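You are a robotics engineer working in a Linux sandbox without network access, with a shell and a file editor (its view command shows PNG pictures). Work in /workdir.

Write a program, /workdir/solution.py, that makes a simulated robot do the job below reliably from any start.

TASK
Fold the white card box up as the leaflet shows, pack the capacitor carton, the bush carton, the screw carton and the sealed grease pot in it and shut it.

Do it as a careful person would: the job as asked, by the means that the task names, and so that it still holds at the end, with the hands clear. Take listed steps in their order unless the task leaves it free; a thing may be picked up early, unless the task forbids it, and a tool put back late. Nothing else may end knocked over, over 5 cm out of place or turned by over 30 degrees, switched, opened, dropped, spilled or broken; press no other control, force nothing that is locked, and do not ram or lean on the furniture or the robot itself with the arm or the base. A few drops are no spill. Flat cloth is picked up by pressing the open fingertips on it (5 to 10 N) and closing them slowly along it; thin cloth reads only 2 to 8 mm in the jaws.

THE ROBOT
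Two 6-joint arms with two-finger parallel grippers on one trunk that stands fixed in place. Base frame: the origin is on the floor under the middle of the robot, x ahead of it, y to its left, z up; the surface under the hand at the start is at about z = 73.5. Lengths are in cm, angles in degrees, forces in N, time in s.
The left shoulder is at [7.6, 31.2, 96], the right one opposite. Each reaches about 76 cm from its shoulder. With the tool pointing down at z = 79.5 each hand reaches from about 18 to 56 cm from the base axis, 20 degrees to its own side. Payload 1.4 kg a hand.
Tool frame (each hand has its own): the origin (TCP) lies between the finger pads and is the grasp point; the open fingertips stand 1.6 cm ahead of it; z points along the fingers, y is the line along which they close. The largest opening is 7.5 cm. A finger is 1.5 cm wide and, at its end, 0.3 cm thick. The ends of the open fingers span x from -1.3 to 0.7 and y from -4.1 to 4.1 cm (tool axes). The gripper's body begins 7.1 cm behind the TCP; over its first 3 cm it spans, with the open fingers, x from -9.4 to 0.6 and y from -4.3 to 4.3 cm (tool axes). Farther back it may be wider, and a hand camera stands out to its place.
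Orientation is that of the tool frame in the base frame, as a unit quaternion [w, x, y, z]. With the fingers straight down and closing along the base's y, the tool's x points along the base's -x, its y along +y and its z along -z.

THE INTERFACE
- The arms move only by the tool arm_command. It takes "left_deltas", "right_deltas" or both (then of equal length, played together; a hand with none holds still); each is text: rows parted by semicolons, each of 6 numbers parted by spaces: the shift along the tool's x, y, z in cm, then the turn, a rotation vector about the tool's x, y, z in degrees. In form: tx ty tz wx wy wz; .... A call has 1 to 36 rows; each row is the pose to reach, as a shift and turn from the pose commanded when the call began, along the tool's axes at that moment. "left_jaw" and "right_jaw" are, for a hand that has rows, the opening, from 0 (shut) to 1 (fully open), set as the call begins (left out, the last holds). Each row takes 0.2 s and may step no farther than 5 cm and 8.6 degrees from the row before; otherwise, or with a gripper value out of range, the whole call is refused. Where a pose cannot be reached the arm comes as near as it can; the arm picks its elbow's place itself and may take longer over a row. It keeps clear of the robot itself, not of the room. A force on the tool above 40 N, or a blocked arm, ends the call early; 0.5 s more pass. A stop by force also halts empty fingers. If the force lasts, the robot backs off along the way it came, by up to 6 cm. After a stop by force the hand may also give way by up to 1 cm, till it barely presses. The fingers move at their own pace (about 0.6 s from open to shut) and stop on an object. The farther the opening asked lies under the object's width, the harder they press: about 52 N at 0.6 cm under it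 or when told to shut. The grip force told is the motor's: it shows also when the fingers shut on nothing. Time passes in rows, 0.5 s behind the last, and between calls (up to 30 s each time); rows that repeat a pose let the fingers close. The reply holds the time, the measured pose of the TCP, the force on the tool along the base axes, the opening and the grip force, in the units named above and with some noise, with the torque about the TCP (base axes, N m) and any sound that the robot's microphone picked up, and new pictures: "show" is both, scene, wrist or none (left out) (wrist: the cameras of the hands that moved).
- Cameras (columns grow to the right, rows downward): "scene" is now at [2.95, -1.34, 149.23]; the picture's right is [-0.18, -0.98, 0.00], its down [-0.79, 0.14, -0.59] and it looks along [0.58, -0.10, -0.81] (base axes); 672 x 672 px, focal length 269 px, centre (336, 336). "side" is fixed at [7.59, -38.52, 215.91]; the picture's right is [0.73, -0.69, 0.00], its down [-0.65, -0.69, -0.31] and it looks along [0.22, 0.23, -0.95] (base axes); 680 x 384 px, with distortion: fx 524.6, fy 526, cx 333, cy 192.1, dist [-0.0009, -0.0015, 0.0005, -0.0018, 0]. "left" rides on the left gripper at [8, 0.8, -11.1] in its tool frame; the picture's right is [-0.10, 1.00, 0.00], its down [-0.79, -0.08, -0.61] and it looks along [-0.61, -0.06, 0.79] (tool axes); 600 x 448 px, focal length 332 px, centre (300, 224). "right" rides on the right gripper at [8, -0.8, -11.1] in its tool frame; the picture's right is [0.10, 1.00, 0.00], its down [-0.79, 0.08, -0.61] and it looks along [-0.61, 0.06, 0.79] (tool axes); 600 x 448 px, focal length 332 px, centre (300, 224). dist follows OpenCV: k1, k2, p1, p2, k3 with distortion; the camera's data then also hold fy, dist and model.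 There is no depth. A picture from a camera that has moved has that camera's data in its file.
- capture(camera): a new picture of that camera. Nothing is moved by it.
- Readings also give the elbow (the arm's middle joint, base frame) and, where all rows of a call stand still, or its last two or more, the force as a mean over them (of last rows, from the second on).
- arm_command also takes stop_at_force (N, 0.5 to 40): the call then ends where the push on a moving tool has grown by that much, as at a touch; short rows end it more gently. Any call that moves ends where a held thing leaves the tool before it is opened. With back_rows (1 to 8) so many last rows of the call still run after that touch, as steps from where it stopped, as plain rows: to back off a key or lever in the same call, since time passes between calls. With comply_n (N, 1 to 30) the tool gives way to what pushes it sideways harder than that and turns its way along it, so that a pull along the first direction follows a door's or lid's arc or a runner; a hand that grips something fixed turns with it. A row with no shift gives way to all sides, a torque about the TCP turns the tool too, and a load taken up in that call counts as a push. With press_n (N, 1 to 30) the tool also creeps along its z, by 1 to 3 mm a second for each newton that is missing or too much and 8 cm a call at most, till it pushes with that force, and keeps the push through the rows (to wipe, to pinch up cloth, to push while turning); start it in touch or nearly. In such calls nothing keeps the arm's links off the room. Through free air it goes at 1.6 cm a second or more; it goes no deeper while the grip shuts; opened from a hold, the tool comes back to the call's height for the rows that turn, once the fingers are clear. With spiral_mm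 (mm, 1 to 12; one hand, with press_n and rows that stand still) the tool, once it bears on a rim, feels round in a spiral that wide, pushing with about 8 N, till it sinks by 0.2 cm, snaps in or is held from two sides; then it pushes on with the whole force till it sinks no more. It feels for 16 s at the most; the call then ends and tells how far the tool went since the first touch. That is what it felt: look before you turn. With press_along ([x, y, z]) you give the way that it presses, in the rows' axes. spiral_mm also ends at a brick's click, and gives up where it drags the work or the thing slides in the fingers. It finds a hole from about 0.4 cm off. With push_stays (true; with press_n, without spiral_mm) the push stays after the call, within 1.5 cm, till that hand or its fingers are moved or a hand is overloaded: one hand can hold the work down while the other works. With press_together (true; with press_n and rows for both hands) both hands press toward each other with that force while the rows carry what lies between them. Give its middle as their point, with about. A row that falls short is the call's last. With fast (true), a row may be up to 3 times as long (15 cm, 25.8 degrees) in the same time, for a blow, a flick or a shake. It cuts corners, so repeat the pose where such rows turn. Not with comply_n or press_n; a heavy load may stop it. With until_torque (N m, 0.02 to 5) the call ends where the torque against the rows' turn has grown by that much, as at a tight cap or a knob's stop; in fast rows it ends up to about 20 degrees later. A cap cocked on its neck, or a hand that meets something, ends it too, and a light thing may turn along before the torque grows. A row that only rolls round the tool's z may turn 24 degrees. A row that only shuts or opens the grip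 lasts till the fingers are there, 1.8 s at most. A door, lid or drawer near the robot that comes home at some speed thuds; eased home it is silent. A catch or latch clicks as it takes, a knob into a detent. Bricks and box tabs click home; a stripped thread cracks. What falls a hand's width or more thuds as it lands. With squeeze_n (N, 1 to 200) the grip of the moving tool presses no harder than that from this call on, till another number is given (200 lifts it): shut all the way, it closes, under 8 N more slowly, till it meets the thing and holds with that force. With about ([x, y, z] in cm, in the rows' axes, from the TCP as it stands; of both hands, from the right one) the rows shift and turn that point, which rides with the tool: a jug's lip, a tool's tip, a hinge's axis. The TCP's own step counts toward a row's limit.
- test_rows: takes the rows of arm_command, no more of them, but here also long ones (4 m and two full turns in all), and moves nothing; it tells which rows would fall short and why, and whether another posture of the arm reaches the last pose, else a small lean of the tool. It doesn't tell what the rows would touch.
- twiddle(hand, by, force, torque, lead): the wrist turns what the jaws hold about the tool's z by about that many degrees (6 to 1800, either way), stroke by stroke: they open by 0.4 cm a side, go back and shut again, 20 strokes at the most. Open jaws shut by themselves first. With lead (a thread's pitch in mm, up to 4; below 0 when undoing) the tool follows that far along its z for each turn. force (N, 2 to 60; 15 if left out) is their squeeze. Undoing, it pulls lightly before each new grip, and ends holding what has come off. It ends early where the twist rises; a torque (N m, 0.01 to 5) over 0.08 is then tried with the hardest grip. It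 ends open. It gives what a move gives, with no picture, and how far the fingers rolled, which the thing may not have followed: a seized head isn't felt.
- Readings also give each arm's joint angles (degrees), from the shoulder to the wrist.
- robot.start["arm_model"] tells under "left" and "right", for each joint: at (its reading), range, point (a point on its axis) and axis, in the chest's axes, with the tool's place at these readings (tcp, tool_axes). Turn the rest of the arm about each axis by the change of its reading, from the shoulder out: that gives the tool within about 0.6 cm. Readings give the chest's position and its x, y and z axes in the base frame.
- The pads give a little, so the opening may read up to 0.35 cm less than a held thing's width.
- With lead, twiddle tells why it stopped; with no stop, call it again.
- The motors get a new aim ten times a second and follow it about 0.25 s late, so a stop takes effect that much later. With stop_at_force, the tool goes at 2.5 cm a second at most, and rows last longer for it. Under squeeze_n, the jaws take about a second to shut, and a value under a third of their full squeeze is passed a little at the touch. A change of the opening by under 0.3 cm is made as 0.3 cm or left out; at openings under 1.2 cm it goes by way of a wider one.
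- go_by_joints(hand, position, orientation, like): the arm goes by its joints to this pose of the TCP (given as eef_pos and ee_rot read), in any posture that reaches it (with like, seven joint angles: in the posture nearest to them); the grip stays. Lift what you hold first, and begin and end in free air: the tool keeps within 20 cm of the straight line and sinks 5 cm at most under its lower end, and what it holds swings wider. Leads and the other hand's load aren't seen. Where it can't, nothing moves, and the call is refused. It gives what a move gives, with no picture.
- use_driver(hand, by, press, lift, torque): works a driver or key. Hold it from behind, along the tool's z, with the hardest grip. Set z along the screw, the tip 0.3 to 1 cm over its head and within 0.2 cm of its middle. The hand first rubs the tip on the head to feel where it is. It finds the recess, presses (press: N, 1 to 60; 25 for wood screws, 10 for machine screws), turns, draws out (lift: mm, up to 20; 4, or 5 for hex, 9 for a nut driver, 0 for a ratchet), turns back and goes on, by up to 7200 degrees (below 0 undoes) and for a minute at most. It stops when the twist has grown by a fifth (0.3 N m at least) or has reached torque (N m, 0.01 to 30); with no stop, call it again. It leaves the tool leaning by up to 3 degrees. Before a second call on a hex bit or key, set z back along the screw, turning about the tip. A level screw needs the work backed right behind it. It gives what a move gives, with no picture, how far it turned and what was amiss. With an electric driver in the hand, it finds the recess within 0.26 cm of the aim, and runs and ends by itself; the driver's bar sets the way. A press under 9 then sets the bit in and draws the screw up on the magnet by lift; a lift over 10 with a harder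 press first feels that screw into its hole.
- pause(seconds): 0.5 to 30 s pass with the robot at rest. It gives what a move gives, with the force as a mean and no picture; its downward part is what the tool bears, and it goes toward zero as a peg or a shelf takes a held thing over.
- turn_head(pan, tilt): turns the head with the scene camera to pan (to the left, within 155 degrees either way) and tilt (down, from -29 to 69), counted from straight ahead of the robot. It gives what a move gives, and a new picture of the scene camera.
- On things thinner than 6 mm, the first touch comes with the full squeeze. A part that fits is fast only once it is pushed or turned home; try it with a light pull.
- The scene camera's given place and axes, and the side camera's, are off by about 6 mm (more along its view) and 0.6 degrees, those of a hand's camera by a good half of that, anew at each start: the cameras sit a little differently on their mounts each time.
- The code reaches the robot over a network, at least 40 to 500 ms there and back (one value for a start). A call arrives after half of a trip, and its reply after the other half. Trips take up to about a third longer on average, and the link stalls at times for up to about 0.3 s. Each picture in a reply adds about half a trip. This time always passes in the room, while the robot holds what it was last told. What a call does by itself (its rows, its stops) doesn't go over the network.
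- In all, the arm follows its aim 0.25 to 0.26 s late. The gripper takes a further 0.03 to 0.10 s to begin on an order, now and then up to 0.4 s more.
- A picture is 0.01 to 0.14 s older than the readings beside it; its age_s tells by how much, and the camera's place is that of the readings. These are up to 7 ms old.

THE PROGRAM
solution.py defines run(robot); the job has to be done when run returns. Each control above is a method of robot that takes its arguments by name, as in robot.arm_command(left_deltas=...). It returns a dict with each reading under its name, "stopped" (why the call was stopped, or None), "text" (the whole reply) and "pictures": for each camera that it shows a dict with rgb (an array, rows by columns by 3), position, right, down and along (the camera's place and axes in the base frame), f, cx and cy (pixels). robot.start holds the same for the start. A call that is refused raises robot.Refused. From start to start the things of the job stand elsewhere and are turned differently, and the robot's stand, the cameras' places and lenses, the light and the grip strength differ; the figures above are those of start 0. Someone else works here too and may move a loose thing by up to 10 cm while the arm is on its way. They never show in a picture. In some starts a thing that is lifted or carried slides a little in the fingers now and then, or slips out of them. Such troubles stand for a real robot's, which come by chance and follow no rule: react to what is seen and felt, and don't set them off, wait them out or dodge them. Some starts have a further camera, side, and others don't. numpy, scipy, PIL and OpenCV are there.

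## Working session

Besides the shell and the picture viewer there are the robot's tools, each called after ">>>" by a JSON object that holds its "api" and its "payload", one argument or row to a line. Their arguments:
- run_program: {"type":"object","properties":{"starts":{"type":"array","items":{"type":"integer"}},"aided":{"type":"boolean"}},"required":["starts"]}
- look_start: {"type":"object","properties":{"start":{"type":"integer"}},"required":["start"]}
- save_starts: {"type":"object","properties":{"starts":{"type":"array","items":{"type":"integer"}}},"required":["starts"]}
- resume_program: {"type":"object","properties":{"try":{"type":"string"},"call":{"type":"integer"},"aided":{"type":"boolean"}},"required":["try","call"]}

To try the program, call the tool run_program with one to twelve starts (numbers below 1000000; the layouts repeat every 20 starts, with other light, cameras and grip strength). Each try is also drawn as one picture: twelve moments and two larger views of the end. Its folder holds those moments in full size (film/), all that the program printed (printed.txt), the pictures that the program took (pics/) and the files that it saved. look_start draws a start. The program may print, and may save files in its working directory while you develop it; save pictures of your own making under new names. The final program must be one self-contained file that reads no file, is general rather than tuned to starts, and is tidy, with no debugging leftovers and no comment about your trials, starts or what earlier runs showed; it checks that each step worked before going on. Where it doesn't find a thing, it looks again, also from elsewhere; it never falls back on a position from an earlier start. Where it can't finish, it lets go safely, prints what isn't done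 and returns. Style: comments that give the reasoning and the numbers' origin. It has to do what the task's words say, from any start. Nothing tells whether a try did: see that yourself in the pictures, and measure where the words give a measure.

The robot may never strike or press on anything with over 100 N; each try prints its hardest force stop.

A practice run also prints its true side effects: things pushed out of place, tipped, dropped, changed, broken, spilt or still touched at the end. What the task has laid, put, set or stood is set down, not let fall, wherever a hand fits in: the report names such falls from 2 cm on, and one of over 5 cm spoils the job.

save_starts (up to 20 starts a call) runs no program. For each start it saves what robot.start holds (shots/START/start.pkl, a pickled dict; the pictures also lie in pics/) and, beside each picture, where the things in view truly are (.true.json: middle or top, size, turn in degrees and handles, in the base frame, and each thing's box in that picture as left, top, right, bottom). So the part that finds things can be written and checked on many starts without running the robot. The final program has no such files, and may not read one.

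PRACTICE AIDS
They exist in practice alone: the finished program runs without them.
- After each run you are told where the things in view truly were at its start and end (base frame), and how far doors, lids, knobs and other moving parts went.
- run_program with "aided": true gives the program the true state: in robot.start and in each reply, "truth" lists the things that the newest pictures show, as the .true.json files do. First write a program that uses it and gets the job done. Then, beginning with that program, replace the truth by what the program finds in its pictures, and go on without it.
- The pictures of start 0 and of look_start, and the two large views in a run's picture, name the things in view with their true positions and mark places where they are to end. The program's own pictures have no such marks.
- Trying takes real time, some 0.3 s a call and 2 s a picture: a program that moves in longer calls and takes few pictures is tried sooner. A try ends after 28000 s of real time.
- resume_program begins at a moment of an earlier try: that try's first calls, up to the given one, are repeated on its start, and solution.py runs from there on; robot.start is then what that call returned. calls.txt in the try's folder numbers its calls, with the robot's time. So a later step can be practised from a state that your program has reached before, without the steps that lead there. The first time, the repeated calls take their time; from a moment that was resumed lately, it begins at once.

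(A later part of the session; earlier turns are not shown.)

```bash
cd /workdir && cat src/f_place* src/g_pinch*
```

```text
# ---------------------------------------------------------------------------------------------------------------------
# Finding the card and bringing it to where the arms can work on it
# ---------------------------------------------------------------------------------------------------------------------

def park(cell, hand):
    """Takes a hand out of the other's way and out of the head camera's view of the table."""
    origin, B = cell.box()
    tip = V(28, -48 * SIDE[hand], TABLE + 24)
    if np.linalg.norm(cell.reading(hand)[0] - tip) > 8:
        cell.travel(hand, cell.upright(hand, B.T @ (tip - origin)), height=20)


def survey(cell):
    """Finds the card, as it is folded now, and what stands round it. Glare on the table may spoil one of the views."""
    for hand in HANDS:
        park(cell, hand)
    yaws = cell.x[2] + np.arange(-80, 81, 5) if cell.table else np.arange(0, 360, 5)
    views = []
    for pan, tilt in ((-10, 60), (-25, 52), (8, 68)):
        table = TableMap(Picture(cell.call('turn_head', pan=pan, tilt=tilt)['pictures']['scene']))
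        views.append((*table.find_card(cell.angles(), yaws), table))
        if views[-1][1] > .7:
            break
    box, contrast, table = max(views, key=lambda view: view[1])
    if contrast < .45:
        raise Trouble('the box is nowhere to be seen')
    table.find_room(cell.angles(), box)
    print(cell.n, 'survey', box, contrast, 'edge', table.edge) #D
    cell.table, cell.x[BOX] = table, box
    cell.P[BOX], cell.P[:, BOX] = 0, 0
    cell.loosen(1.2, 2)


def relocate(cell, hand):
    """Looks at the box from higher up and, if it has been moved far, searches the table for it."""
    park(cell, 'left' if hand == 'right' else 'right')
    cell.loosen(1.5, 4)
    for attempt, roll in enumerate((0, 0, 45)):
        cell.travel(hand, cell.upright(hand, V(3, 0, 14), roll))
        if cell.look(hand):
            return
        if attempt == 0:
            survey(cell)
    raise Trouble('the box does not look as it should')


def approach(cell, hand, pose, **options):
    """Goes to pose(), which lies in free air, and checks from there that the box is where it is thought to be.
    If too little of it shows from there, a look from higher up has to do."""
    checked = False
    for _ in range(4):
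        cell.travel(hand, pose(), **options)
        before = cell.pose(hand).tip
        cell.loosen(.25, .7)
        if not cell.look(hand) and not checked:
            print(cell.n, 'approach: look failed', cell.state()) #D
            relocate(cell, hand)
            checked = True
        elif np.linalg.norm(cell.pose(hand).tip - before) < 1.5:
            return
    raise Trouble('the box is not where the cameras expect it')


def measure(cell, fold, expected, hand='right'):
    """Measures a fold after work on it: from where the hand is and, if that isn't clear, from up to three more places."""
    cell.expect(fold, expected, 10)
    cell.loosen(.5, 1.5)
    n = cell.n #D
    for roll in (None, 0, 50, -30):
        if roll == -30:
            relocate(cell, hand)
        if roll is not None:
            middle = panel_corners(cell.angles())[NAMES.index(fold)].mean(0)
            cell.travel(hand, cell.upright(hand, middle * (.8, 1, 0) + Z * 10, roll), height=10, gap=OPEN)
            cell.expect(fold, cell.fold(fold), 10)
        if cell.look(hand, fold, range(0, 101, 20)):
            break
    print(cell.n, fold, 'ok +%d' % (cell.n - n), cell.seen[fold], '%.1f' % cell.spread(fold), cell.state(fold)) #D


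def let_go(cell):
    """Takes the load off both hands, opens them a little and draws them out along the fingers."""
    for hand in HANDS:
        tip, R = cell.reading(hand)
        if tip[2] < TABLE + 20:
            cell.drive(hand, [(tip, R)] * 3 + [(tip - 6 * R[:, 2], R)], gap=cell.gap(hand) + 2, step=1.5, squeeze_n=30)
            cell.settle(hand)


def calibrate(cell, hand):
    """Finds the hand camera's place from the fingertips, seen against the white card, and then the arm's errors."""
    for attempt, roll in enumerate((0, 40, -40, 20)):
        if cell.calibrated[hand]:
            return
        cell.travel(hand, cell.upright(hand, V(4, 2 if hand == 'right' else -6, 10 - attempt), roll), gap=OPEN)
        pic = cell.picture(hand)
        cell.calibrated[hand] = cell.find_fingers(hand, pic)
        if not cell.look(hand, pic=pic):
            relocate(cell, hand)
        print(cell.n, 'cal', hand, cell.calibrated[hand], cell.shift[hand], cell.x[JOINTS[hand]], cell.state()) #D


def press(cell, hand, pose, force):
    """Lowers the fingertips on the card till they read that force, 5 N of which are the joints' friction. The height
    is known to 2 mm only, so the pose is corrected by the reading and returned."""
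    cell.move(hand, Pose(pose.tip, pose.R, -Z * 4), Pose(pose.tip, pose.R, -Z * (force - 5)), step=.6)
    for _ in range(4):
        error = force - (40 if cell.last['stopped'] else cell.force(hand)[2])       # the robot stops at 40 N and backs off
        if abs(error) < 4 or 'out of reach' in cell.last['text']:
            break
        pose = Pose(pose.tip - Z * np.clip(error * CM_PER_N, -.4, .4), pose.R)
        cell.move(hand, Pose(pose.tip, pose.R, -Z * (force - 5)))
    return pose


def drag(cell, goal, hand='right'):
    """Slides the flat card under the fingertips, which hold it better than the table does. This cannot turn it."""
    pose = cell.upright(hand, Z * T)
    cell.travel(hand, Pose(pose.tip + 2 * Z, pose.R), height=10, gap=0)
    pose = press(cell, hand, pose, 14)
    start = cell.pose(hand).tip
    way = cell.box()[1].T @ V(*(goal - cell.x[BOX])[:2], 0)
    push = unit(way) * 3
    for f in np.r_[np.linspace(0, 1, int(np.linalg.norm(way) / 4) + 2)[1:], 1, 1]:
        tip = V(*(start + f * way)[:2], pose.tip[2])
        push = cell.follow(hand, Pose(tip, pose.R), V(*push[:2], -9), load=.6)
        pose = Pose(tip - Z * np.clip((14 - cell.force(hand)[2]) * .02, -.3, .3), pose.R)
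        if f == 1 and np.linalg.norm((cell.pose(hand).tip - start - way)[:2]) < .6:
            break
    end = cell.pose(hand).tip
    cell.move(hand, Pose(V(*end[:2], pose.tip[2]), pose.R, -Z * 6), Pose(end + 3 * Z, pose.R), step=1)
    cell.x[:2] += (cell.box()[1] @ (end - start))[:2]
    cell.loosen(1, 4)


def wall_grip(wall, angle, side, slant, height=0):
    """A pose in which a hand takes a standing side wall by the middle of its edge, the fingertips 3.2 cm from its crease."""
    crease, out, _ = CREASES[wall]
    axis = np.cross(out, Z)
    up = rot(axis, angle) @ out
    return Pose(crease - Z * T / 2 + up * (3.2 + height), frame(-up + slant * axis, side * axis))


def best_wall_grip(cell, hand, walls, boxes):
    """The grip, on one of these walls with their angles, that stays within reach for all these poses of the box."""
    def room(choice):
        grips = [wall_grip(*choice, height) for height in (0, 4.5)]
        rooms = [margin(hand, origin + B @ grip.tip, B @ grip.R) for origin, B in map(cell.box, boxes) for grip in grips]
        return min(*rooms, 18) - 7 * abs(choice[3])

    best = max([(*wall, side, slant) for wall in walls for side in (1, -1) for slant in (0, -.3, .3, -.5, .5)], key=room)
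    print(cell.n, 'wall grip', best, 'room %.0f' % room(best)) #D
    return best


def carry(cell, goal, hand='right'):
    """Takes a standing side wall and slides the card by it."""
    walls = [(wall, cell.fold(wall)) for wall in ('far', 'near') if cell.fold(wall) > 55]
    choice = best_wall_grip(cell, hand, walls, [cell.x, goal])
    grip, above = wall_grip(*choice), wall_grip(*choice, 4.5)
    approach(cell, hand, lambda: above, height=9, gap=4, squeeze_n=20)
    start = cell.x[BOX].copy()
    error = V(*(goal - start)[:2], wrap(goal[2] - start[2]))
    cell.move(hand, grip, step=1.5)
    cell.move(hand, *[grip] * 4, gap=0)
    way = []
    for f, lift in ((0, .5), (.5, .5), (1, .5), (1, 0)):
        cell.x[BOX] = start + f * error
        way.append(cell.command(hand, Pose(grip.tip + Z * lift, grip.R)))
    if not cell.drive(hand, way, step=1.5, swing=4):        # the card has come only as far as the hand has
        there = cell.pose(hand)
        w = turn_between(grip.R, there.R) @ grip.R[2]
        cell.x[BOX] += (*(cell.box()[1] @ (there.tip - rot(Z, w) @ grip.tip))[:2], w)
    cell.move(hand, *[grip] * 4, above, gap=3, step=1.5)
    cell.loosen(.5, 1.5)
    cell.expect(choice[0], choice[1], 3)


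def is_standing(cell):
    return max(cell.fold('far'), cell.fold('near')) > 55


def free_spot(cell, wish, work, borne):
    """The pose nearest to the wish at which the card and the points where the fingers will work are 2 cm clear of the board
    and the leaflet, and at which the table bears the floor panel and the points where they will press."""
    points = np.vstack([card_points(cell.angles())[:, :2], *work])
    borne = np.vstack([(6.5, -5), (6.5, 5), *borne])
    xy = np.stack(np.meshgrid(np.arange(-12, 8, .5), np.arange(-10, 8, .5)), -1).reshape(-1, 2)
    spots = []
    for turned in range(-15, 16, 3) if is_standing(cell) else [0]:
        B = rot(Z, wish[2] + turned)[:2, :2]
        at = wish[:2] + xy[:, None]
        cramped = np.maximum(2 - cell.table.room_at(at + points @ B.T), 0)
        overhang = np.maximum(cell.table.edge - (at + borne @ B.T)[..., 0].min(1), 0)
        cost = (xy ** 2) @ (1, .5) + (turned / 3) ** 2 + 20 * cramped.max(1) + 10 * (cramped == 2).sum(1) + 30 * overhang ** 2
        spots.append((cost.min(), *(wish + (*xy[cost.argmin()], turned))))
    return V(*min(spots)[1:])


def place(cell, wish, work=(), borne=(), slack=1):
    """Brings the card to where the arms can do the next steps."""
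    for attempt in range(3):
        if not is_standing(cell):
            wish = V(*wish[:2], cell.x[2])
        goal = free_spot(cell, wish, work, borne)
        goal[2] = cell.x[2] + wrap(goal[2] - cell.x[2])
        print(cell.n, 'place', goal, 'off', goal - cell.x[BOX]) #D
        if np.all(abs(goal - cell.x[BOX]) < V(1, 1.5, 3) * (slack + attempt)):
            return
        (carry if is_standing(cell) else drag)(cell, goal)
        approach(cell, 'right', lambda: cell.upright('right', V(4, 2, 12)), height=10, gap=OPEN)


# ---------------------------------------------------------------------------------------------------------------------
# Creasing a panel that lies on the table
# ---------------------------------------------------------------------------------------------------------------------

LEAN = 36                                                   # degrees: the most that the wrist can lean at every crease
PRESS = 22                                                  # N on the inner fingertip: its friction holds the card in place


def spring_back(peak):
    """The angle at which a crease rests after it was bent to peak. It is elastic up to 15 degrees and keeps 60 % of the rest."""
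    return max(0, .6 * (peak - 15))


class Pinch:
    """Folds a panel with one hand. The inner fingertip presses the card down beside the crease, and the outer finger
    pushes the panel's edge toward it, while the hand leans over and the jaws shut. As the jaws span only 7.5 cm,
    the panel is raised in several strokes, each with the inner finger farther from the crease."""

    def __init__(self, cell, hand, name):
        self.cell, self.hand, self.name, self.box = cell, hand, name, cell.x[BOX].copy()
        self.crease, self.out, self.length = CREASES[name]
        self.axis = np.cross(self.out, Z)
        self.inside, self.sink = 2, 0                       # the inner finger's distance from the crease; the height's correction
        options = []
        for side in (1, -1):
            for slant in range(-20, 31, 5):                 # along the crease the hand is free to lean as the joints like it
                self.R = frame(-Z - side * np.tan(np.radians(slant)) * self.axis, side * self.axis)
                options.append((min(self.room(), 20) - .3 * abs(slant - 10), self.R))
        self.R = max(options, key=lambda option: option[0])[1]
        print(cell.n, 'pinch', name, 'room %.0f' % max(o[0] for o in options)) #D

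    def room(self):
        return min(self.cell.margin(self.hand, self.pose(lean, gap, PRESS)) for lean, gap in ((0, OPEN), (LEAN, 6), (LEAN, 2)))

    def has_moved(self):
        return np.any(abs(self.cell.x[BOX] - self.box) > (4, 4, 15))

    def has_drifted(self):
        """Each stroke shifts the card by up to 1 cm, which may take the crease out of reach or off the table."""
        return self.has_moved() or self.room() < 4 or self.cell.world(Pose(self.crease, self.R))[0][0] < self.cell.table.edge

    def pose(self, lean, gap, press=0, height=0):
        """The hand's pose about the inner fingertip, which is 0.3 cm thick."""
        at = self.crease - self.out * (self.inside + .3) + Z * (height - self.sink * press / PRESS)
        Q = rot(self.axis, lean)
        return Pose(at + Q @ self.out * (gap / 2 + .3), Q @ self.R, -press * (Z + .25 * self.out), at)

    def move(self, *poses, **options):
        done = self.cell.move(self.hand, *poses, **options)
        if 'force' in (self.cell.last['stopped'] or ''):
            self.sink -= 10 * CM_PER_N
        return done

    def share(self):
        """From the wrist's torque: 0 with all of the load on the inner finger, 1 with all of it on the outer one."""
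        cell, hand = self.cell, self.hand
        torque = cell.box()[1].T @ V(*cell.last[hand + '_wrist_torque']) @ self.axis
        return .5 + 100 * torque / max(cell.force(hand)[2], 8) / cell.gap(hand)

    def shortfall(self):
        """On the way down the joints' friction adds about 5 N to the reading."""
        return PRESS + 5 - self.cell.force(self.hand)[2]

    def press(self, gap):
        self.sink = 0
        self.move(*[self.pose(0, gap, 0, 1.5)] * 2, gap=gap)
        self.move(self.pose(0, gap, 5), self.pose(0, gap, PRESS), step=.6)
        for _ in range(4):
            if abs(self.shortfall()) < 3:
                break
            self.sink += np.clip(self.shortfall() * CM_PER_N, -.4, .4)
            self.move(self.pose(0, gap, PRESS))

    def release(self, lean, peak):
        """Lets the panel come back slowly, and ends where the camera sees its edge from the side."""
        way = [self.pose(lean, gap, 8) for gap in np.linspace(self.cell.gap(self.hand), OPEN, 4)]
        way += [self.pose(lean, OPEN, 0, 3.5), self.pose(0, OPEN, 0, 7)]
        if not 25 < spring_back(peak) < 60:
            way.append(Pose(self.crease - 8 * self.out + 7 * Z, self.R))
        self.move(*way, gap=OPEN)

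    def first_stroke(self, squeeze):
        """A flat panel offers only its cut edge, T high. With both fingertips down, the outer one on the table, the jaws
        take hold of that edge, and leaning the hand lifts it."""
        self.inside = 1.0
        gap, level = min(self.inside + self.length + .7, OPEN), 0
        self.press(gap)
        for _ in range(5):
            if self.share() > .35 or self.shortfall() < -7:
                break
            level -= .9
            self.move(self.pose(level, gap, PRESS))
        print(self.cell.n, 'level %.1f share %.2f short %.0f sink %.2f' % (level, self.share(), self.shortfall(), self.sink)) #D
        self.sink += min(self.shortfall() + 3, 0) * CM_PER_N
        self.inside, gap = self.inside - .4, gap - .7       # both fingers slide in as the jaws shut
        self.move(*[self.pose(level, gap, PRESS)] * 4, gap=gap - 1.3, squeeze_n=squeeze)
        gap = self.cell.gap(self.hand)
        self.move(self.pose(level + LEAN / 2, gap - .1, PRESS), self.pose(level + LEAN + 2, gap - .4, PRESS), swing=5)
        self.release(LEAN, LEAN)
        return LEAN

    def path(self, angle, rise):
        """Lean and gap with the panel at that angle and its edge so far up the outer finger. Past 90 + LEAN degrees
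        it is the outer fingertip that bears on the panel."""
        if angle >= 90 + LEAN:
            return LEAN, (self.inside * sin(angle) + T / 2 * (1 + cos(angle))) / sin(angle - LEAN)
        edge = V(self.inside + self.length * cos(angle) + T / 2 * sin(angle), self.length * sin(angle) - T / 2 * (1 + cos(angle)))
        reach = np.linalg.norm(edge)
        return np.degrees(np.arctan2(edge[1], edge[0]) - np.arcsin(min(1, rise / reach))), np.sqrt(max(reach ** 2 - rise ** 2, 0))

    def stroke(self, goal):
        """Folds a raised panel as far toward the goal as the lean allows, and returns that angle."""
        start, length = self.cell.fold(self.name), self.length
        self.inside = min(OPEN - (.8 if start < 50 else 1.1) - length * cos(start), length + .5)
        rise = min(length * sin(start) - T, length - self.inside * sin(LEAN))
        end = start                                         # past 130 degrees the panel has to pass the inner finger
        while end < goal and self.path(end + 2, rise)[0] < LEAN + 1.5 and (end < 130 or self.inside > length - 1):
            end += 2
        lean, gap = self.path(start, rise)
        self.press(OPEN)
        self.move(*[self.pose(lean, gap, PRESS)] * 3, gap=gap - .5, squeeze_n=15)
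        upright = min(end, 90 + LEAN)
        angles = np.r_[np.linspace(start, upright, int((upright - start) / 25) + 2), np.arange(end, 128, -8)[::-1]]
        for a, b in zip(angles, angles[1:]):
            way = [self.path(angle, rise) for angle in np.linspace(a, b, 4)[1:]]
            lean, gap = way[-1]
            if b > 128:
                self.sink += np.clip(self.shortfall() * .025, -.2, .25)
            slack, squeeze = (.5, 15) if b < 110 else (.3, 25)     # the jaws lead, so that the edge stays on the finger
            if not self.move(*[self.pose(*step, PRESS) for step in way], gap=gap - slack, squeeze_n=squeeze):
                end = b
                break
        self.release(lean, end)
        return end


def pinch_up(cell, name, enough, goal, spot, hand='right'):
    """Bends a panel toward the goal, stroke by stroke, till it is seen to rest at enough degrees."""
    crease, out, length = CREASES[name]
    outside = [(crease + out * (length + 2) + np.cross(out, Z) * aside)[:2] for aside in (-4, 0, 4)]
    pinch, squeeze = None, 20
    for stroke in range(12):
        if cell.fold(name) >= enough:
            return
        if pinch is None or pinch.has_drifted():
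            place(cell, spot, outside, [(crease + 2 * out)[:2]], slack=1 if pinch else 1.5)
            pinch = Pinch(cell, hand, name)
            approach(cell, hand, lambda: pinch.pose(0, OPEN, 0, 7), height=9, gap=OPEN)
            if pinch.has_moved():
                continue
        else:
            cell.travel(hand, pinch.pose(0, OPEN, 0, 7), height=7, gap=OPEN)
        angle = cell.fold(name)
        if angle < 7:
            peak, squeeze = pinch.first_stroke(squeeze), min(squeeze + 4, 28)
        else:
            peak = pinch.stroke(goal)
        if name == 'inner':                                 # the two creases beside it take up some of the bend
            peak -= 10
            cell.expect('top', 2, 2)
            cell.expect('front', 0, 1)
        measure(cell, name, max(angle, spring_back(peak)))
    raise Trouble('the %s panel does not stay up' % name)
```

```bash
cd /workdir && cat src/h_ears* src/i_front* src/m_run*
```

```text
# ---------------------------------------------------------------------------------------------------------------------
# Leaflet steps 2 and 3: side walls and ears
# ---------------------------------------------------------------------------------------------------------------------

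WING_PLACE = V(42, -20, 180)                                # here the right wrist can lean over both wings and the far wall
FRONT_PLACE = V(40.7, -19.5, 180)                           # here the right hand reaches all four ears, and the left the front


def fold_side_walls(cell):
    """A wall has to be bent to about 160 degrees to rest nearly upright. The first one also becomes the handle by which
    the card is turned, for the near wall is within the wrist's reach only with the card turned to about 165 degrees."""
    park(cell, 'left')
    calibrate(cell, 'right')
    if not cell.calibrated['left'] and not is_standing(cell):   # the flat card gives the fingertips a white ground
        place(cell, WING_PLACE)
        park(cell, 'right')
        calibrate(cell, 'left')
        park(cell, 'left')
    for wall, spot in (('far', WING_PLACE), ('near', V(44, -18, 165))):
        if cell.fold(wall) < 75:
            pinch_up(cell, wall, 82, 162, spot)


def pin(cell, hand, pose, force):
    """Holds the card down on the table with the shut fingers."""
    approach(cell, hand, lambda: Pose(pose.tip + 8 * Z, pose.R), gap=0)
    cell.move(hand, Pose(pose.tip + 2.5 * Z, pose.R))
    press(cell, hand, pose, force)
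    print(cell.n, 'pin', hand, cell.force(hand), cell.pose(hand).tip) #D


def unpin(cell, hand, pose):
    cell.move(hand, Pose(pose.tip, pose.R, -Z * 4), Pose(pose.tip + Z * 2, pose.R), step=.8)


def fold_ear(cell, wall, end, hand='right'):
    """One finger sweeps the ear round from outside. Then the jaws take ear and wall between them and squeeze the ear
    to about 160 degrees, from where it springs back to a right angle."""
    name = wall + ' ' + end
    out, along = CREASES[wall][1], (-Y if end == 'front' else Y)
    gap, slant, first = (4, .36, -24) if end == 'front' else (6, 0, -38)   # in front, the other hand leaves less room
    R = frame(-Z + slant * along, -along)

    def pose(finger, angle, radius, height, hinge=9.4):
        """The inner (1) or outer (-1) fingertip at that angle and radius from the ear's crease."""
        tip = (out * (hinge - radius * sin(angle) - finger * gap / 2) + Z * height
               + along * (8.33 + radius * cos(angle) + slant * max(3.5 - height, 0)))
        return cell.eased(hand, Pose(tip, R), 8)

    def sweep(*poses, **options):
        if not cell.move(hand, *poses, **options):
            raise Trouble('the hand was held up at the %s ear' % name)

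    cell.travel(hand, pose(1, first, 5.4, 7.5), height=8, gap=gap, squeeze_n=15)
    cell.loosen(.2, .5)
    cell.look(hand)
    if cell.fold(name) < 45:
        sweep(pose(1, first, 5.4, 1.1), *[pose(1, angle, 4.6 - angle / 200, 1.1) for angle in np.linspace(0, 105, 10)],
              pose(1, 90, 4.4, 1.5), pose(1, 50, 4.6, 2), pose(1, 40, 4.8, 7.5), step=1.5)
        cell.expect(name, 55, 8)
    gap = 6
    last = pose(-1, 135, 4, 2.6, 9.15)
    sweep(pose(-1, 18, 4.6, 7.5, 9.7), *[pose(-1, angle, 4.2, 2.6, 9.7) for angle in range(18, 110, 18)], last, gap=gap, step=2)
    cell.move(hand, *[last] * 5, gap=1.4 if end == 'front' else 1.1)
    cell.move(hand, *[last] * 4, pose(-1, 135, 4, 5.5, 9.15), pose(-1, 100, 3, 8, 9.15), gap=gap)
    cell.expect(wall, cell.fold(wall), 4)
    cell.expect(name, 88, 8)


def fold_ears(cell):
    """The left hand holds the card down, at the end away from the ears that the right one works on."""
    holds = {'back': Pose(V(2, -7.2, T), frame(-Z + .5 * Y, X)), 'front': Pose(V(3, -18, T), frame(-Z + .9 * Y, X))}
    park(cell, 'left')
    for attempt in range(3):
        todo = {end: [wall for wall in ('near', 'far') if cell.fold(wall + ' ' + end) < 80] for end in holds}
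        if not any(todo.values()):
            return
        place(cell, FRONT_PLACE, [(1.5, -22.5)])
        for end in filter(todo.get, holds):
            cell.travel('right', cell.upright('right', V(0, 16, 10)), height=10)
            pin(cell, 'left', holds[end], 20)
            for wall in todo[end]:
                fold_ear(cell, wall, end)
            cell.travel('right', cell.upright('right', V(0, 16, 10)), height=10)
            unpin(cell, 'left', holds[end])
        park(cell, 'left')
        for ear in [wall + ' ' + end for end in holds for wall in todo[end]]:
            measure(cell, ear, cell.fold(ear))
    if min(cell.fold(name) for name in HINGES if name.endswith((' front', ' back'))) < 70:
        raise Trouble('an ear does not stay in')


# ---------------------------------------------------------------------------------------------------------------------
# Leaflet steps 4 to 6: the front wall is rolled over the ears
# ---------------------------------------------------------------------------------------------------------------------

FLOOR_PIN = Pose(V(3.3, 2, T), frame(-Z - .42 * Y, X))      # leans back from the left hand, its flare clear of the back ears


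def square_wall(cell, wall, hand='right'):
    """A crease rests anywhere within 3.5 degrees of its set, so a wall that was last pushed upright stays 7 degrees steeper.
    That matters: under 78 degrees, the ear's corner jams the inner wall."""
    *_, side, slant = best_wall_grip(cell, hand, [(wall, 91)], [cell.x])
    above, grip = wall_grip(wall, 86, side, slant, 4.5), wall_grip(wall, 91, side, slant)
    approach(cell, hand, lambda: above, height=9, gap=4, squeeze_n=15)
    cell.move(hand, grip, step=1.5)
    cell.move(hand, *[grip] * 4, gap=0)
    cell.move(hand, *[grip] * 4, above, gap=3.5, step=1.5)
    cell.loosen(.3, 1)
    cell.expect(wall, 83, 3)


def strip(front, top, inner, along):
    """The point so far down the inner wall, on its outer face, with the three creases at these angles."""
    point = V(0, -8.65, T / 2)
    for length, angle in ((5.32, front), (.67, front + top), (along, front + top + inner)):
        point = point + length * V(0, -cos(angle), sin(angle))
    return point - T / 2 * V(0, sin(angle), cos(angle))


def leaning(lead, lean, gap=0):
    """The leading finger's tip at a point, the hand leaning out of the box."""
    return Pose(lead + 2 * X - V(0, cos(lean), sin(lean)) * gap / 2, rot(X, lean) @ frame(-Z - .5 * X, X))


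def say(cell, t, hand='left'): #D
    cell.picture(hand); p = cell.pose(hand); y = p.R[:, 1] * np.sign(p.R[1, 1]) #D
    print(cell.n, t, 'lead', (p.tip + y * cell.gap(hand) / 2)[1:], 'g', cell.gap(hand), cell.force(hand).round(), ' '.join('%s %.0f' % (short(n), cell.true.get(n, -1)) for n in ('front', 'top', 'inner', 'near', 'far', 'near front', 'far front'))) #D
    cell.keep() #D


def raise_front(cell, hand='left'):
    """Takes the hooked inner wall and lifts the front wall by it, so that it rests high enough for a finger to get under it."""
    def holding(front, slope, along=2.2):
        return leaning(strip(front, 3, slope - front - 3, along) + T / 2 * V(0, sin(slope), cos(slope)), 90 - slope)

    cell.travel(hand, holding(0, cell.fold('inner'), 8), gap=2.4, squeeze_n=30)
    cell.loosen(.2, .5)
    cell.look(hand)
    say(cell, 'hover') #D
    hook, push = cell.fold('inner'), V(0, 0, 3)
    cell.move(hand, holding(0, hook, 6.5), holding(0, hook), step=1.5)
    cell.move(hand, *[holding(0, hook)] * 5, gap=0)
    for front in (12, 24, 36, 48, 58, 66, 73, 73):
        push = cell.follow(hand, holding(front, min(hook + front, 88)), push)
    say(cell, 'up') #D
    cell.move(hand, holding(58, 88), *[holding(36, 85)] * 3, step=1)
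    cell.move(hand, *[holding(36, 85)] * 3, holding(36, 85, 8), gap=3)
    cell.settle(hand)
    cell.expect('front', 36, 6)
    say(cell, 'let go') #D


def roll_front(cell, hand='left'):
    """The leading finger pushes the inner wall over the ears and down inside, while the other one keeps the front wall up.
    The front wall must stay short of upright till the inner wall is past the ears, or it would push them flat."""
    push = V(0, 1, 0)

    def go(pose, gap=None, tries=3):
        nonlocal push
        for _ in range(tries):
            push = cell.follow(hand, pose, push, gap)
            if np.linalg.norm((cell.pose(hand).tip - pose.tip)[1:]) < .25:
                break

    cell.move(hand, leaning(V(0, -18, 11), 30, 5.3), *[leaning(V(0, -16.5, 6.8), 40, 5.3)] * 2, gap=5.3, squeeze_n=30)
    for creases, lean in (((38, 4, 54), 40), ((52, 6, 62), 40), ((64, 7, 68), 33), ((72, 7, 73), 25)):
        go(leaning(strip(*creases, 3.6), lean, 5.3), tries=2)
    say(cell, 'roll') #D
    for front, top, hook, lean, play in ((74, 8, 90, 16, .6), (75, 9, 102, 9, .4), (76, 10, 114, 4, .4),
                                         (80, 10, 126, 2, .3), (85, 12, 138, 0, .1), (88, 25, 152, 0, .1)):
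        lead = strip(front, top, hook - top, min(hook / 24, 4.3))
        gap = ((lead[1] + 8.65) * sin(front) + (lead[2] - T / 2) * cos(front) + T / 2) / sin(front + lean) + play
        go(leaning(lead, lean, gap), gap)
        say(cell, '%d %d %s' % (front, hook, push.round())) #D
        if cell.force(hand)[2] > 30:
            raise Trouble('the inner wall jams on an ear')
    last = leaning(V(0, -7.85, 2), 0, .95)
    for _ in range(3):
        cell.move(hand, *[last] * 4, gap=0, squeeze_n=40)
        if cell.gap(hand) < 1.1:                            # front wall, ear and inner wall together are 0.95 cm thick
            break
    say(cell, 'shut') #D
    cell.move(hand, *[last] * 4, gap=1.25)
    cell.settle(hand)
    cell.move(hand, last, last)


def press_home(cell):
    """The right hand presses the wall's top down with the level flare of its fingers. The left one holds the walls
    together, and eases and squeezes in turn so that the two tabs slip into their slots. Tells whether both clicked."""
    for name, angle in (('front', 90), ('top', 80), ('inner', 180), ('near', 89), ('far', 89), ('near front', 90), ('far front', 90)):
        cell.expect(name, angle, 1)
    hold = leaning(V(.5, -7.85, 1.3), 0, .95)
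    ridge = Pose(V(-6.2, -9.2, 5.8), frame(-Z - .75 * Y - .1 * X, -Y))
    cell.move('left', hold, hold, step=.5)
    unpin(cell, 'right', FLOOR_PIN)
    cell.move('right', Pose(FLOOR_PIN.tip + 8 * Z, FLOOR_PIN.R), Pose(V(-6, 3, 10), frame(-Z - .5 * Y - .1 * X, X - Y)),
              Pose(V(-6, 1, 10), ridge.R), Pose(ridge.tip + 2 * Z, ridge.R))
    cell.settle('right')
    cell.move('right', ridge, step=.7)
    for attempt in range(10):
        cell.move('left', *[hold] * 4, gap=0, squeeze_n=(10, 14, 8, 20)[attempt % 4])
        ridge = press(cell, 'right', ridge, min(27 + 2 * attempt, 32))
        too_close = 'other arm' in cell.last['text']
        say(cell, 'pressed %d %s %s' % (cell.clicks, cell.pose('right').tip, cell.force('right').round())) #D
        cell.move('left', *[hold] * 4, gap=1.3, squeeze_n=30)
        say(cell, 'eased %d' % cell.clicks) #D
        if cell.clicks >= 2:
            break
        if too_close and hold.tip[0] < 5.5:                 # the robot keeps its hands apart, so they move apart along the wall
            hold, ridge = Pose(hold.tip + X, hold.R), Pose(ridge.tip - .3 * X, ridge.R)
            cell.move('left', hold, hold, step=.5)
            cell.move('right', Pose(ridge.tip + 2 * Z, ridge.R), ridge, step=1)
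    cell.move('right', Pose(ridge.tip, ridge.R, -4 * Z), Pose(ridge.tip + 3 * Z, ridge.R), Pose(ridge.tip + V(1, 12, 6), ridge.R))
    cell.move('left', *[hold] * 3, Pose(hold.tip + 7.7 * Z, hold.R), gap=4)
    say(cell, 'open') #D
    return cell.clicks >= 2


def fold_front(cell):
    """The inner wall is first creased into a hook on the table. Unhooked, it would be the front wall's crease that gives
    under the push, till the ears are flattened."""
    park(cell, 'left')
    if cell.fold('front') < 25:
        pinch_up(cell, 'inner', 44, 98, FRONT_PLACE)
    place(cell, FRONT_PLACE, slack=1.5)
    for wall in ('far', 'near'):
        square_wall(cell, wall)
    pin(cell, 'right', FLOOR_PIN, 22)
    print(cell.n, cell.state()) #D
    if cell.fold('front') < 25:
        raise_front(cell)
    roll_front(cell)
    if not press_home(cell):
        raise Trouble('the tabs did not click')


# ---------------------------------------------------------------------------------------------------------------------
# The job
# ---------------------------------------------------------------------------------------------------------------------

def pack_all(cell):
    """Ends with a look at all four things together, since one may have been pushed while the next was set down."""
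    to_packing_place(cell, 2.5)
    packer = Packer(cell)
    for name in ITEMS:
        packer.pack(name)
    seen = packer.look_at(cell.x[BOX], 13)
    for name in ITEMS:
        if name not in seen or not packer.is_packed(name):
            packer.pack(name)


STEPS = (('finding the card', survey), ('the side walls', fold_side_walls), ('the ears', fold_ears), ('the front wall', fold_front),
         ('creasing the wings and the flap', crease_lid), ('the back wall', raise_back), ('packing', pack_all), ('shutting the lid', shut_box))


def retreat(cell):
    """Leaves both hands clear of the work, as far as they can still move."""
    for hand in HANDS:
        try:
            park(cell, hand)
        except Trouble as trouble:
            print(trouble)


def run(robot):
    cell = Cell(robot)
    first = cell.begin() #D
    for done, (name, step) in enumerate(STEPS):
        if done < first: continue #D
        for attempt in range(3):
            try:
                cell.mark(name) #D
                if attempt and done:
                    relocate(cell, 'right')
                step(cell)
                break
            except (Trouble, np.linalg.LinAlgError) as trouble:
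                print('Trouble with %s: %s' % (name, trouble))
                let_go(cell)
                if attempt >= TRIES - 1: return #D
        else:
            retreat(cell)
            print('Not done:', ', '.join(name for name, _ in STEPS[done:]))
            return
    retreat(cell)
    print('The box is folded, packed and shut.')
```

```bash
cd /workdir && cat src/k_lid* src/z_dev*
```

```text
# ---------------------------------------------------------------------------------------------------------------------
# Leaflet steps 7 to 9: back wall, wings, flap and lid
# ---------------------------------------------------------------------------------------------------------------------

def heading(angle):
    """The direction in which a panel of the lid's chain points when the creases before it add up to that angle."""
    return V(0, cos(angle), sin(angle))


def lid_point(back, lid, along, out=0):
    """The point so far along the lid and so far off its outer face."""
    return V(0, 8.65, T / 2) + 5.25 * heading(back) + along * heading(back + lid) + (out + T / 2) * heading(back + lid - 90)


def front_pose(point, lean=0):
    """The left hand's pose for work on the front wall and the flap: jaws across the wall, leaning out of the box."""
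    return Pose(point + 1.5 * X, rot(X, lean) @ frame(-Z - .5 * X, X))


def pushing(back, lid, along=15, clear=0, gap=0):
    """The right hand's leading finger behind the lid. While the lid is flatter than the finger, its side bears on the lid's end."""
    out = .3 + (16.45 - along) * np.tan(np.radians(max(0, 52 - back - lid)))
    return Pose(lid_point(back, lid, along, out + clear) + 1.5 * X + heading(-45) * gap / 2, frame(-Z - Y - .8 * X, X))


def tell(cell, t, cam='scene'): #D
    cell.picture(cam); cell.keep() #D
    print(cell.n, t, 'R', cell.pose('right').tip[1:], cell.force('right').round(), 'L', cell.pose('left').tip[1:], cell.force('left').round(), 'box', (cell.tbox - cell.x[BOX])[:2], #D
          ' '.join('%s %.0f' % (short(n), cell.true.get(n, -1)) for n in ('back', 'lid', 'flap', 'near wing', 'far wing'))) #D


def crease_lid(cell):
    """Wings and flap are creased while the table still backs the lid. The wings have to rest upright to enter the box.
    The flap is left at about 55 degrees, for it is its spring against the front wall that holds the lid shut."""
    park(cell, 'left')
    for name, enough, goal in (('far wing', 86, 166), ('near wing', 86, 166), ('flap', 45, 108)):
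        pinch_up(cell, name, enough, goal, WING_PLACE)


def hold_front(cell):
    """The box weighs far less than it takes to bend its back crease, so the left hand clamps it."""
    approach(cell, 'left', lambda: front_pose(V(0, -8.33, 8)), height=10, gap=3.5, squeeze_n=30)
    grip = front_pose(V(0, -8.33, 2.5))
    cell.move('left', grip, step=1.5)
    cell.move('left', *[grip] * 5, gap=0)
    if not .5 < cell.gap('left') < 1.3:
        raise Trouble('the left hand has missed the front wall')


def lift_lid(cell):
    """Lifts the lid by its flap as far as the arm reaches. It then rests high enough for a finger to get behind it."""
    flap = cell.fold('flap')

    def grip(total, off=0):
        lid = min(total / 5, 11)                            # the lid's own crease gives a little
        tip = lid_point(total - lid, lid, 16.4, -T / 2) + (1.3 + off) * heading(total + flap) - X
        return Pose(tip, frame(-heading(total + flap) - .35 * X, X))

    cell.travel('right', grip(0, 5.5), gap=3, squeeze_n=15)
    cell.loosen(.2, .5)
    cell.look('right')
    cell.move('right', grip(0), step=1.5)
    cell.move('right', *[grip(0)] * 5, gap=0)
    peak = max([total for total in range(60, 81, 5) if cell.margin('right', grip(total)) > 2], default=60)
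    cell.move('right', *[grip(total) for total in range(5, peak + 1, 5)])
    cell.move('right', *[grip(total) for total in range(peak - 5, 24, -5)])
    cell.move('right', *[grip(25)] * 3, grip(25, 6), gap=4)
    cell.settle('right')
    cell.expect('back', 21, 6)
    cell.expect('lid', 0, 2)


def outside_lid(total):
    """A place behind the lid and beyond the arc of its flap."""
    return Pose(lid_point(total, 0, 21.5, 2) + 1.5 * X, pushing(0, 0).R)


def sweep_lid(cell):
    """Gets behind the lid and pushes it up to 66 degrees. The lid's own crease takes a seventh of the angle."""
    cell.travel('right', cell.upright('right', V(3, 18, 23)), height=23, gap=0)
    cell.expect('back', cell.fold('back'), 6)
    found = cell.look('right', 'back', range(0, 61, 15))
    print(cell.n, 'behind', found, cell.state()) #D
    total = cell.fold('back') + cell.fold('lid')
    if total < 14:
        raise Trouble('the lid has not come up')
    cell.travel('right', outside_lid(total), height=outside_lid(total).tip[2] + 7)
    cell.move('right', pushing(total, 0, clear=1.2), *[pushing(angle * 6 / 7, angle / 7) for angle in np.linspace(total, 66, 7)], step=2)


def to_packing_place(cell, slack):
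    """The left hand reaches all of the box's floor only while the box's middle is within 51 cm of that arm's base.
    The right wrist needs room to 56 cm behind that middle."""
    park(cell, 'left')
    x = max(39, cell.table.edge + 6.5)
    place(cell, V(x, 30 - np.sqrt(50.8 ** 2 - (x - 6) ** 2), 183), [(0, 56)], slack=slack)
    park(cell, 'right')


def raise_back(cell):
    """Creases the back wall upright. It springs back half way, which leaves the box open for packing."""
    to_packing_place(cell, 1)
    hold_front(cell)
    if cell.fold('back') < 14:
        lift_lid(cell)
    sweep_lid(cell)
    way = [pushing(*step) for step in ((66, 9, 14), (74, 9, 11.5), (83, 8, 8.5))]
    cell.move('right', *way, way[-1], step=2)
    tell(cell, 'upright') #D
    cell.move('right', *way[::-1], pushing(56, 5), pushing(45, 0), pushing(40, 0, clear=1.2), outside_lid(40), step=2)
    cell.move('left', *[front_pose(V(0, -8.33, 2.5))] * 3, front_pose(V(0, -8.33, 8)), gap=2.6, step=1.5)
    cell.settle('left')
    cell.expect('back', 29, 5)
    cell.expect('lid', 0, 3)
    tell(cell, 'free') #D


def cornered(lid, behind):
    """The right hand's leading finger on the lid, and its other one so far behind the back wall."""
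    return pushing(90, lid, (5.3 - behind) / sin(lid), gap=OPEN)


def lower_lid(cell):
    """Brings the back wall up and the lid down to 66 degrees, where the push is steep enough for the table's friction
    to hold the box. Till then the left jaws straddle the front wall, leaning out of the flap's way."""
    gap = 1.7

    def straddle(lean, height, off=0):
        return front_pose(V(0, -8.83, height) + heading(lean) * gap / 2 + heading(lean + 90) * off, lean)

    cell.move('right', *[pushing(back, 10, along, gap=OPEN) for back, along in ((66, 14), (70, 13.5), (74, 12.5), (77, 11.5))],
              step=2, gap=OPEN)
    cell.move('left', *[straddle(0, 2.5)] * 2, straddle(0, 4.3), straddle(18, 4.5), straddle(35, 4.6), *[straddle(48, 4.6)] * 2,
              gap=gap, step=1, swing=5)
    tell(cell, 'guide') #D
    cell.move('right', *[pushing(*step, gap=OPEN) for step in ((84, 10, 10.5), (90, 12, 10), (90, 19, 9.3), (90, 26, 8.5), (90, 33, 7.5))],
              *[cornered(lid, 1.2) for lid in (40, 48, 56)], cornered(62, .6), *[cornered(68, -.3)] * 2, step=.8)
    tell(cell, 'cornered') #D
    cell.move('left', straddle(48, 4.6, 2), straddle(48, 4.6, 5), front_pose(V(1.5, -14, 10), 40), front_pose(V(6.5, -13, 11), 25), step=1.5)
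    for name, angle, spread in (('back', 90, 1), ('lid', 64, 6), ('flap', cell.fold('flap'), 4)):
        cell.expect(name, angle, spread)
    cell.loosen(.5, 1.5)
    found = cell.look('left', 'flap')
    print(cell.n, 'seen', found, cell.state(), cell.spread('lid')) #D
    tell(cell, 'seen') #D


def tucking(lid, flap, lean=15, depth=3.0, off=0):
    """One left fingertip on the lid and the other so far down the flap. Gives the pose and the opening."""
    angle = 88 + lid + flap                                 # pushed from the front, the back wall gives 2 degrees
    on_flap = lid_point(88, lid, 16.45, -T / 2) + depth * heading(angle) + T / 2 * heading(angle - 90)
    gap = (lid_point(88, lid, 0) - on_flap) @ heading(lid - 2) / cos(lid - 2 - lean)
    return front_pose(on_flap + gap / 2 * heading(lean) + (.2 + off) * heading(lean + 90), lean), gap


def tuck_flap(cell):
    """The left jaws fork the lid's front edge, turn the flap in and bring it down behind the front wall. The flap needs
    93 degrees to clear the wall and loses its spring beyond 120, so it is aimed between them. The right hand backs the box."""
    lid, flap = cell.fold('lid'), cell.fold('flap')
    above = tucking(lid, flap, off=2.5)[0]
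    cell.move('left', Pose(V(8, -13, above.tip[2] + 1), above.R), Pose(above.tip + Z, above.R), above, gap=5.2)
    cell.move('left', tucking(lid, flap)[0], tucking((lid + 70) / 2, flap + 10)[0], tucking(70, 76)[0], step=.7)
    cell.move('right', *[cornered(68, -.1)] * 2, step=.5)
    tell(cell, 'down') #D
    push, backstop, origin = V(0, 0, 0), cell.world(cell.pose('right'))[0], cell.x[:2].copy()
    for step in ((70, 86), (70, 96), (71, 104), (72, 108, 16), (74, 108, 18, 2.9), (77, 106, 21, 2.6), (80, 100, 24, 2.2)):
        pose, gap = tucking(*step)
        for _ in range(2):
            push = cell.follow('left', pose, push, gap)
            cell.x[:2] = origin + (cell.world(cell.pose('right'))[0] - backstop)[:2]
        tell(cell, 'tuck %s' % (step[:2],), 'left') #D
    cell.move('left', *[on_lid(81)] * 2, gap=OPEN)
    cell.move('left', on_lid(86), *[on_lid(92)] * 2, step=.5)
    tell(cell, 'shut') #D
    cell.move('left', on_lid(92, 1), on_lid(92, 6), step=.7)
    behind = cell.pose('right')
    cell.move('right', Pose(behind.tip + V(0, 3, 3), behind.R), Pose(behind.tip + V(0, 8, 10), behind.R))
    tell(cell, 'off') #D


def on_lid(lid, off=0):
    """The open left hand's inner fingertip on the lid, 3.5 cm from its front edge."""
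    return front_pose(lid_point(88, lid, 13, .2 + off) - heading(15) * OPEN / 2, 15)


def shut_box(cell):
    park(cell, 'right')
    hold_front(cell)
    sweep_lid(cell)
    lower_lid(cell)
    tuck_flap(cell)
    for name, angle in (('back', 89), ('lid', 92), ('flap', 87)):
        cell.expect(name, angle, 3)
    park(cell, 'right')
    cell.travel('left', cell.upright('left', V(6, -12, 14)), gap=OPEN)
    cell.loosen(.5, 1.5)
    print(cell.n, 'final', cell.look('left'), cell.state(), cell.spread('lid')) #D
    park(cell, 'left')
    tell(cell, 'parked') #D
import pickle, builtins, os, zlib
np.set_printoptions(precision=2, suppress=True, linewidth=200)
_log = open('log.txt', 'w')
def print(*a): builtins.print(*a, file=_log, flush=True)
TRUE = {'left side': 'far', 'right side': 'near', 'left front ear': 'far front', 'left back ear': 'far back', 'right front ear': 'near front', 'right back ear': 'near back',
        'front wall': 'front', 'wall top': 'top', 'inner wall': 'inner', 'back wall': 'back', 'lid': 'lid', 'left lid wing': 'far wing', 'right lid wing': 'near wing'}
short = lambda n: ''.join(w[0] for w in n.split()) if ' ' in n else n
_Cell = Cell
class Cell(_Cell):
    def __init__(s, robot):
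        _Cell.__init__(s, robot); s.n = 0; s.true = {}; s.tbox = None; s.things = {}; s.note(robot.start); s.rec = []; s.seen = {}; s.share = 0; s.flog = open('forces.txt', 'w')
    def note(s, o):
        t = o.get('truth')
        if isinstance(t, dict): t = t.get('things', t)
        for x in t or []:
            n = x['name'].replace('white card box', '').strip(); s.things[n] = x
            if n == '': s.tbox = V(*x['centre'][:2], x['yaw'])
            if 'now' in x: s.true[TRUE.get(n, 'flap' if 'flap' in n else n)] = x['now']
        if 'inner' in [TRUE.get(x['name'].replace('white card box', '').strip()) for x in t or []]: s.true['inner'] += s.true.get('top', 0)
    def call(s, name, **a):
        o = _Cell.call(s, name, **a); s.n += 1; s.note(o)
        if name == 'arm_command':
            h = 'left' if 'left_deltas' in a else 'right'
            s.flog.write('%d %s tip %s F %s gap %.2f grip %.0f\n' % (s.n, h[0], s.pose(h).tip, s.force(h).round(), s.gap(h), o[h + '_gripper_force'])); s.flog.flush()
        extra = [l[:200] for l in o['text'].split('\n') if any(k in l for k in ('reach', 'sound', 'heard', 'click', 'thud'))]
        if extra or o.get('stopped'): print('   !', s.n, (o.get('stopped') or '')[:90], extra)
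        if 'passed its limit' in (o.get('stopped') or '') and 'stop_at_force' not in a:
            s.stops = getattr(s, 'stops', 0) + 1
            if s.stops > getattr(s, 'allow', 1): raise SystemExit
        return o
    def debug(s, pic, scene):
        im = pic.rgb.copy(); im[..., 2][pic.free == 0] = 110; f = find_edges(pic, *scene, 4)
        if f is not None:
            for p, e in zip(f[2], abs(f[4]).min(1)): cv2.circle(im, tuple(int(v) for v in np.round(p)), 1, (0, 255, 0) if e < 1.5 else (255, 0, 0), -1)
        cv2.putText(im, str(s.n), (5, 440), 0, .8, (0, 255, 255), 2)
        cv2.imwrite('v%03d.jpg' % s.n, im[..., ::-1])
    def look(s, hand, fold=None, guesses=(), pic=None):
        pic = pic or s.picture(hand)
        pickle.dump(dict(hand=hand, fold=fold, guesses=guesses, x=s.x, P=s.P, shift=s.shift, true=s.true, tbox=s.tbox, last={k: v for k, v in s.last.items() if k not in ('pictures', 'truth')},
                         pic=dict(rgb=cv2.imencode('.png', pic.rgb)[1], f=pic.f, cx=pic.c[0] + .5, cy=pic.c[1] + .5, position=pic.pos, right=pic.axes[:, 0], down=pic.axes[:, 1], along=pic.axes[:, 2])), open('s%03d.pkl' % s.n, 'wb'))
        p = _Cell.look(s, hand, fold, guesses, pic); s.keep()
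        return p
    def keep(s):
        if s.table: open('table.z', 'wb').write(zlib.compress(pickle.dumps((s.table.edge, np.minimum(s.table.clearance * 10, 60).astype(np.uint8)))))
        pickle.dump((s.x, s.P, s.shift, s.aim), open('k%03d.pkl' % s.n, 'wb'))
    def load(s):
        s.x, s.P, s.shift, s.aim = pickle.loads(KEPT); s.n = RESUME
        if len(s.x) < UNKNOWNS: s.x = np.r_[s.x, np.zeros(6)]; s.P = np.pad(s.P, (0, 6)) + np.diag([0] * 35 + [.01] * 6)
        if TABLEMAP:
            s.table = TableMap.__new__(TableMap); s.table.edge, c = pickle.loads(zlib.decompress(TABLEMAP)); s.table.clearance = c / 10
    def state(s, only=None):
        out = ['%s %.0f/%s' % (short(n), s.fold(n), '%.0f' % s.true[n] if n in s.true else '?') for n in HINGES if n == only or abs(s.fold(n) - s.true.get(n, s.fold(n))) > 3 or not only and abs(s.fold(n)) > 1.5]
        e = s.x[BOX] - s.tbox if s.tbox is not None else s.x[BOX].copy(); e[2] = (e[2] + 180) % 360 - 180
        return '[%s] boxerr %.1f %.1f %.1f m%d' % (' '.join(out), *e, sum(g for g, _ in s.seen.values()))
    def items(s, seen):
        out = []
        for n, k in seen.items():
            t = s.things.get(n)
            out.append('%s m%.2f z%.1f%s' % (n[:3], k.misfit, k.foot[2] - TABLE, '' if k.size[2] == ITEMS[n][0][2] else '!') + (' e%.1f,%.1f,%.0f' % (*(k.foot - t['centre'])[:2], 0 if 'pot' in n else (k.yaw - t['yaw'] + 90) % 180 - 90) if t else ' at %s' % k.foot[:2]))
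        return ' | '.join(out)
    def from_truth(s):
        s.x[BOX] = s.tbox; s.loosen(.1, .3)
        for n, a in s.true.items():
            if n in HINGES: s.expect(n, a, 1 if abs(a) > 1 else .05)
    def begin(s):
        s.allow = 15
        if 'RESUME' not in globals(): return 0
        s.load(); s.calibrated = dict.fromkeys(HANDS, True)
        return FIRST
    def mark(s, name):
        s.keep(); print('=====', s.n, name, s.state())
TRIES = 2
```

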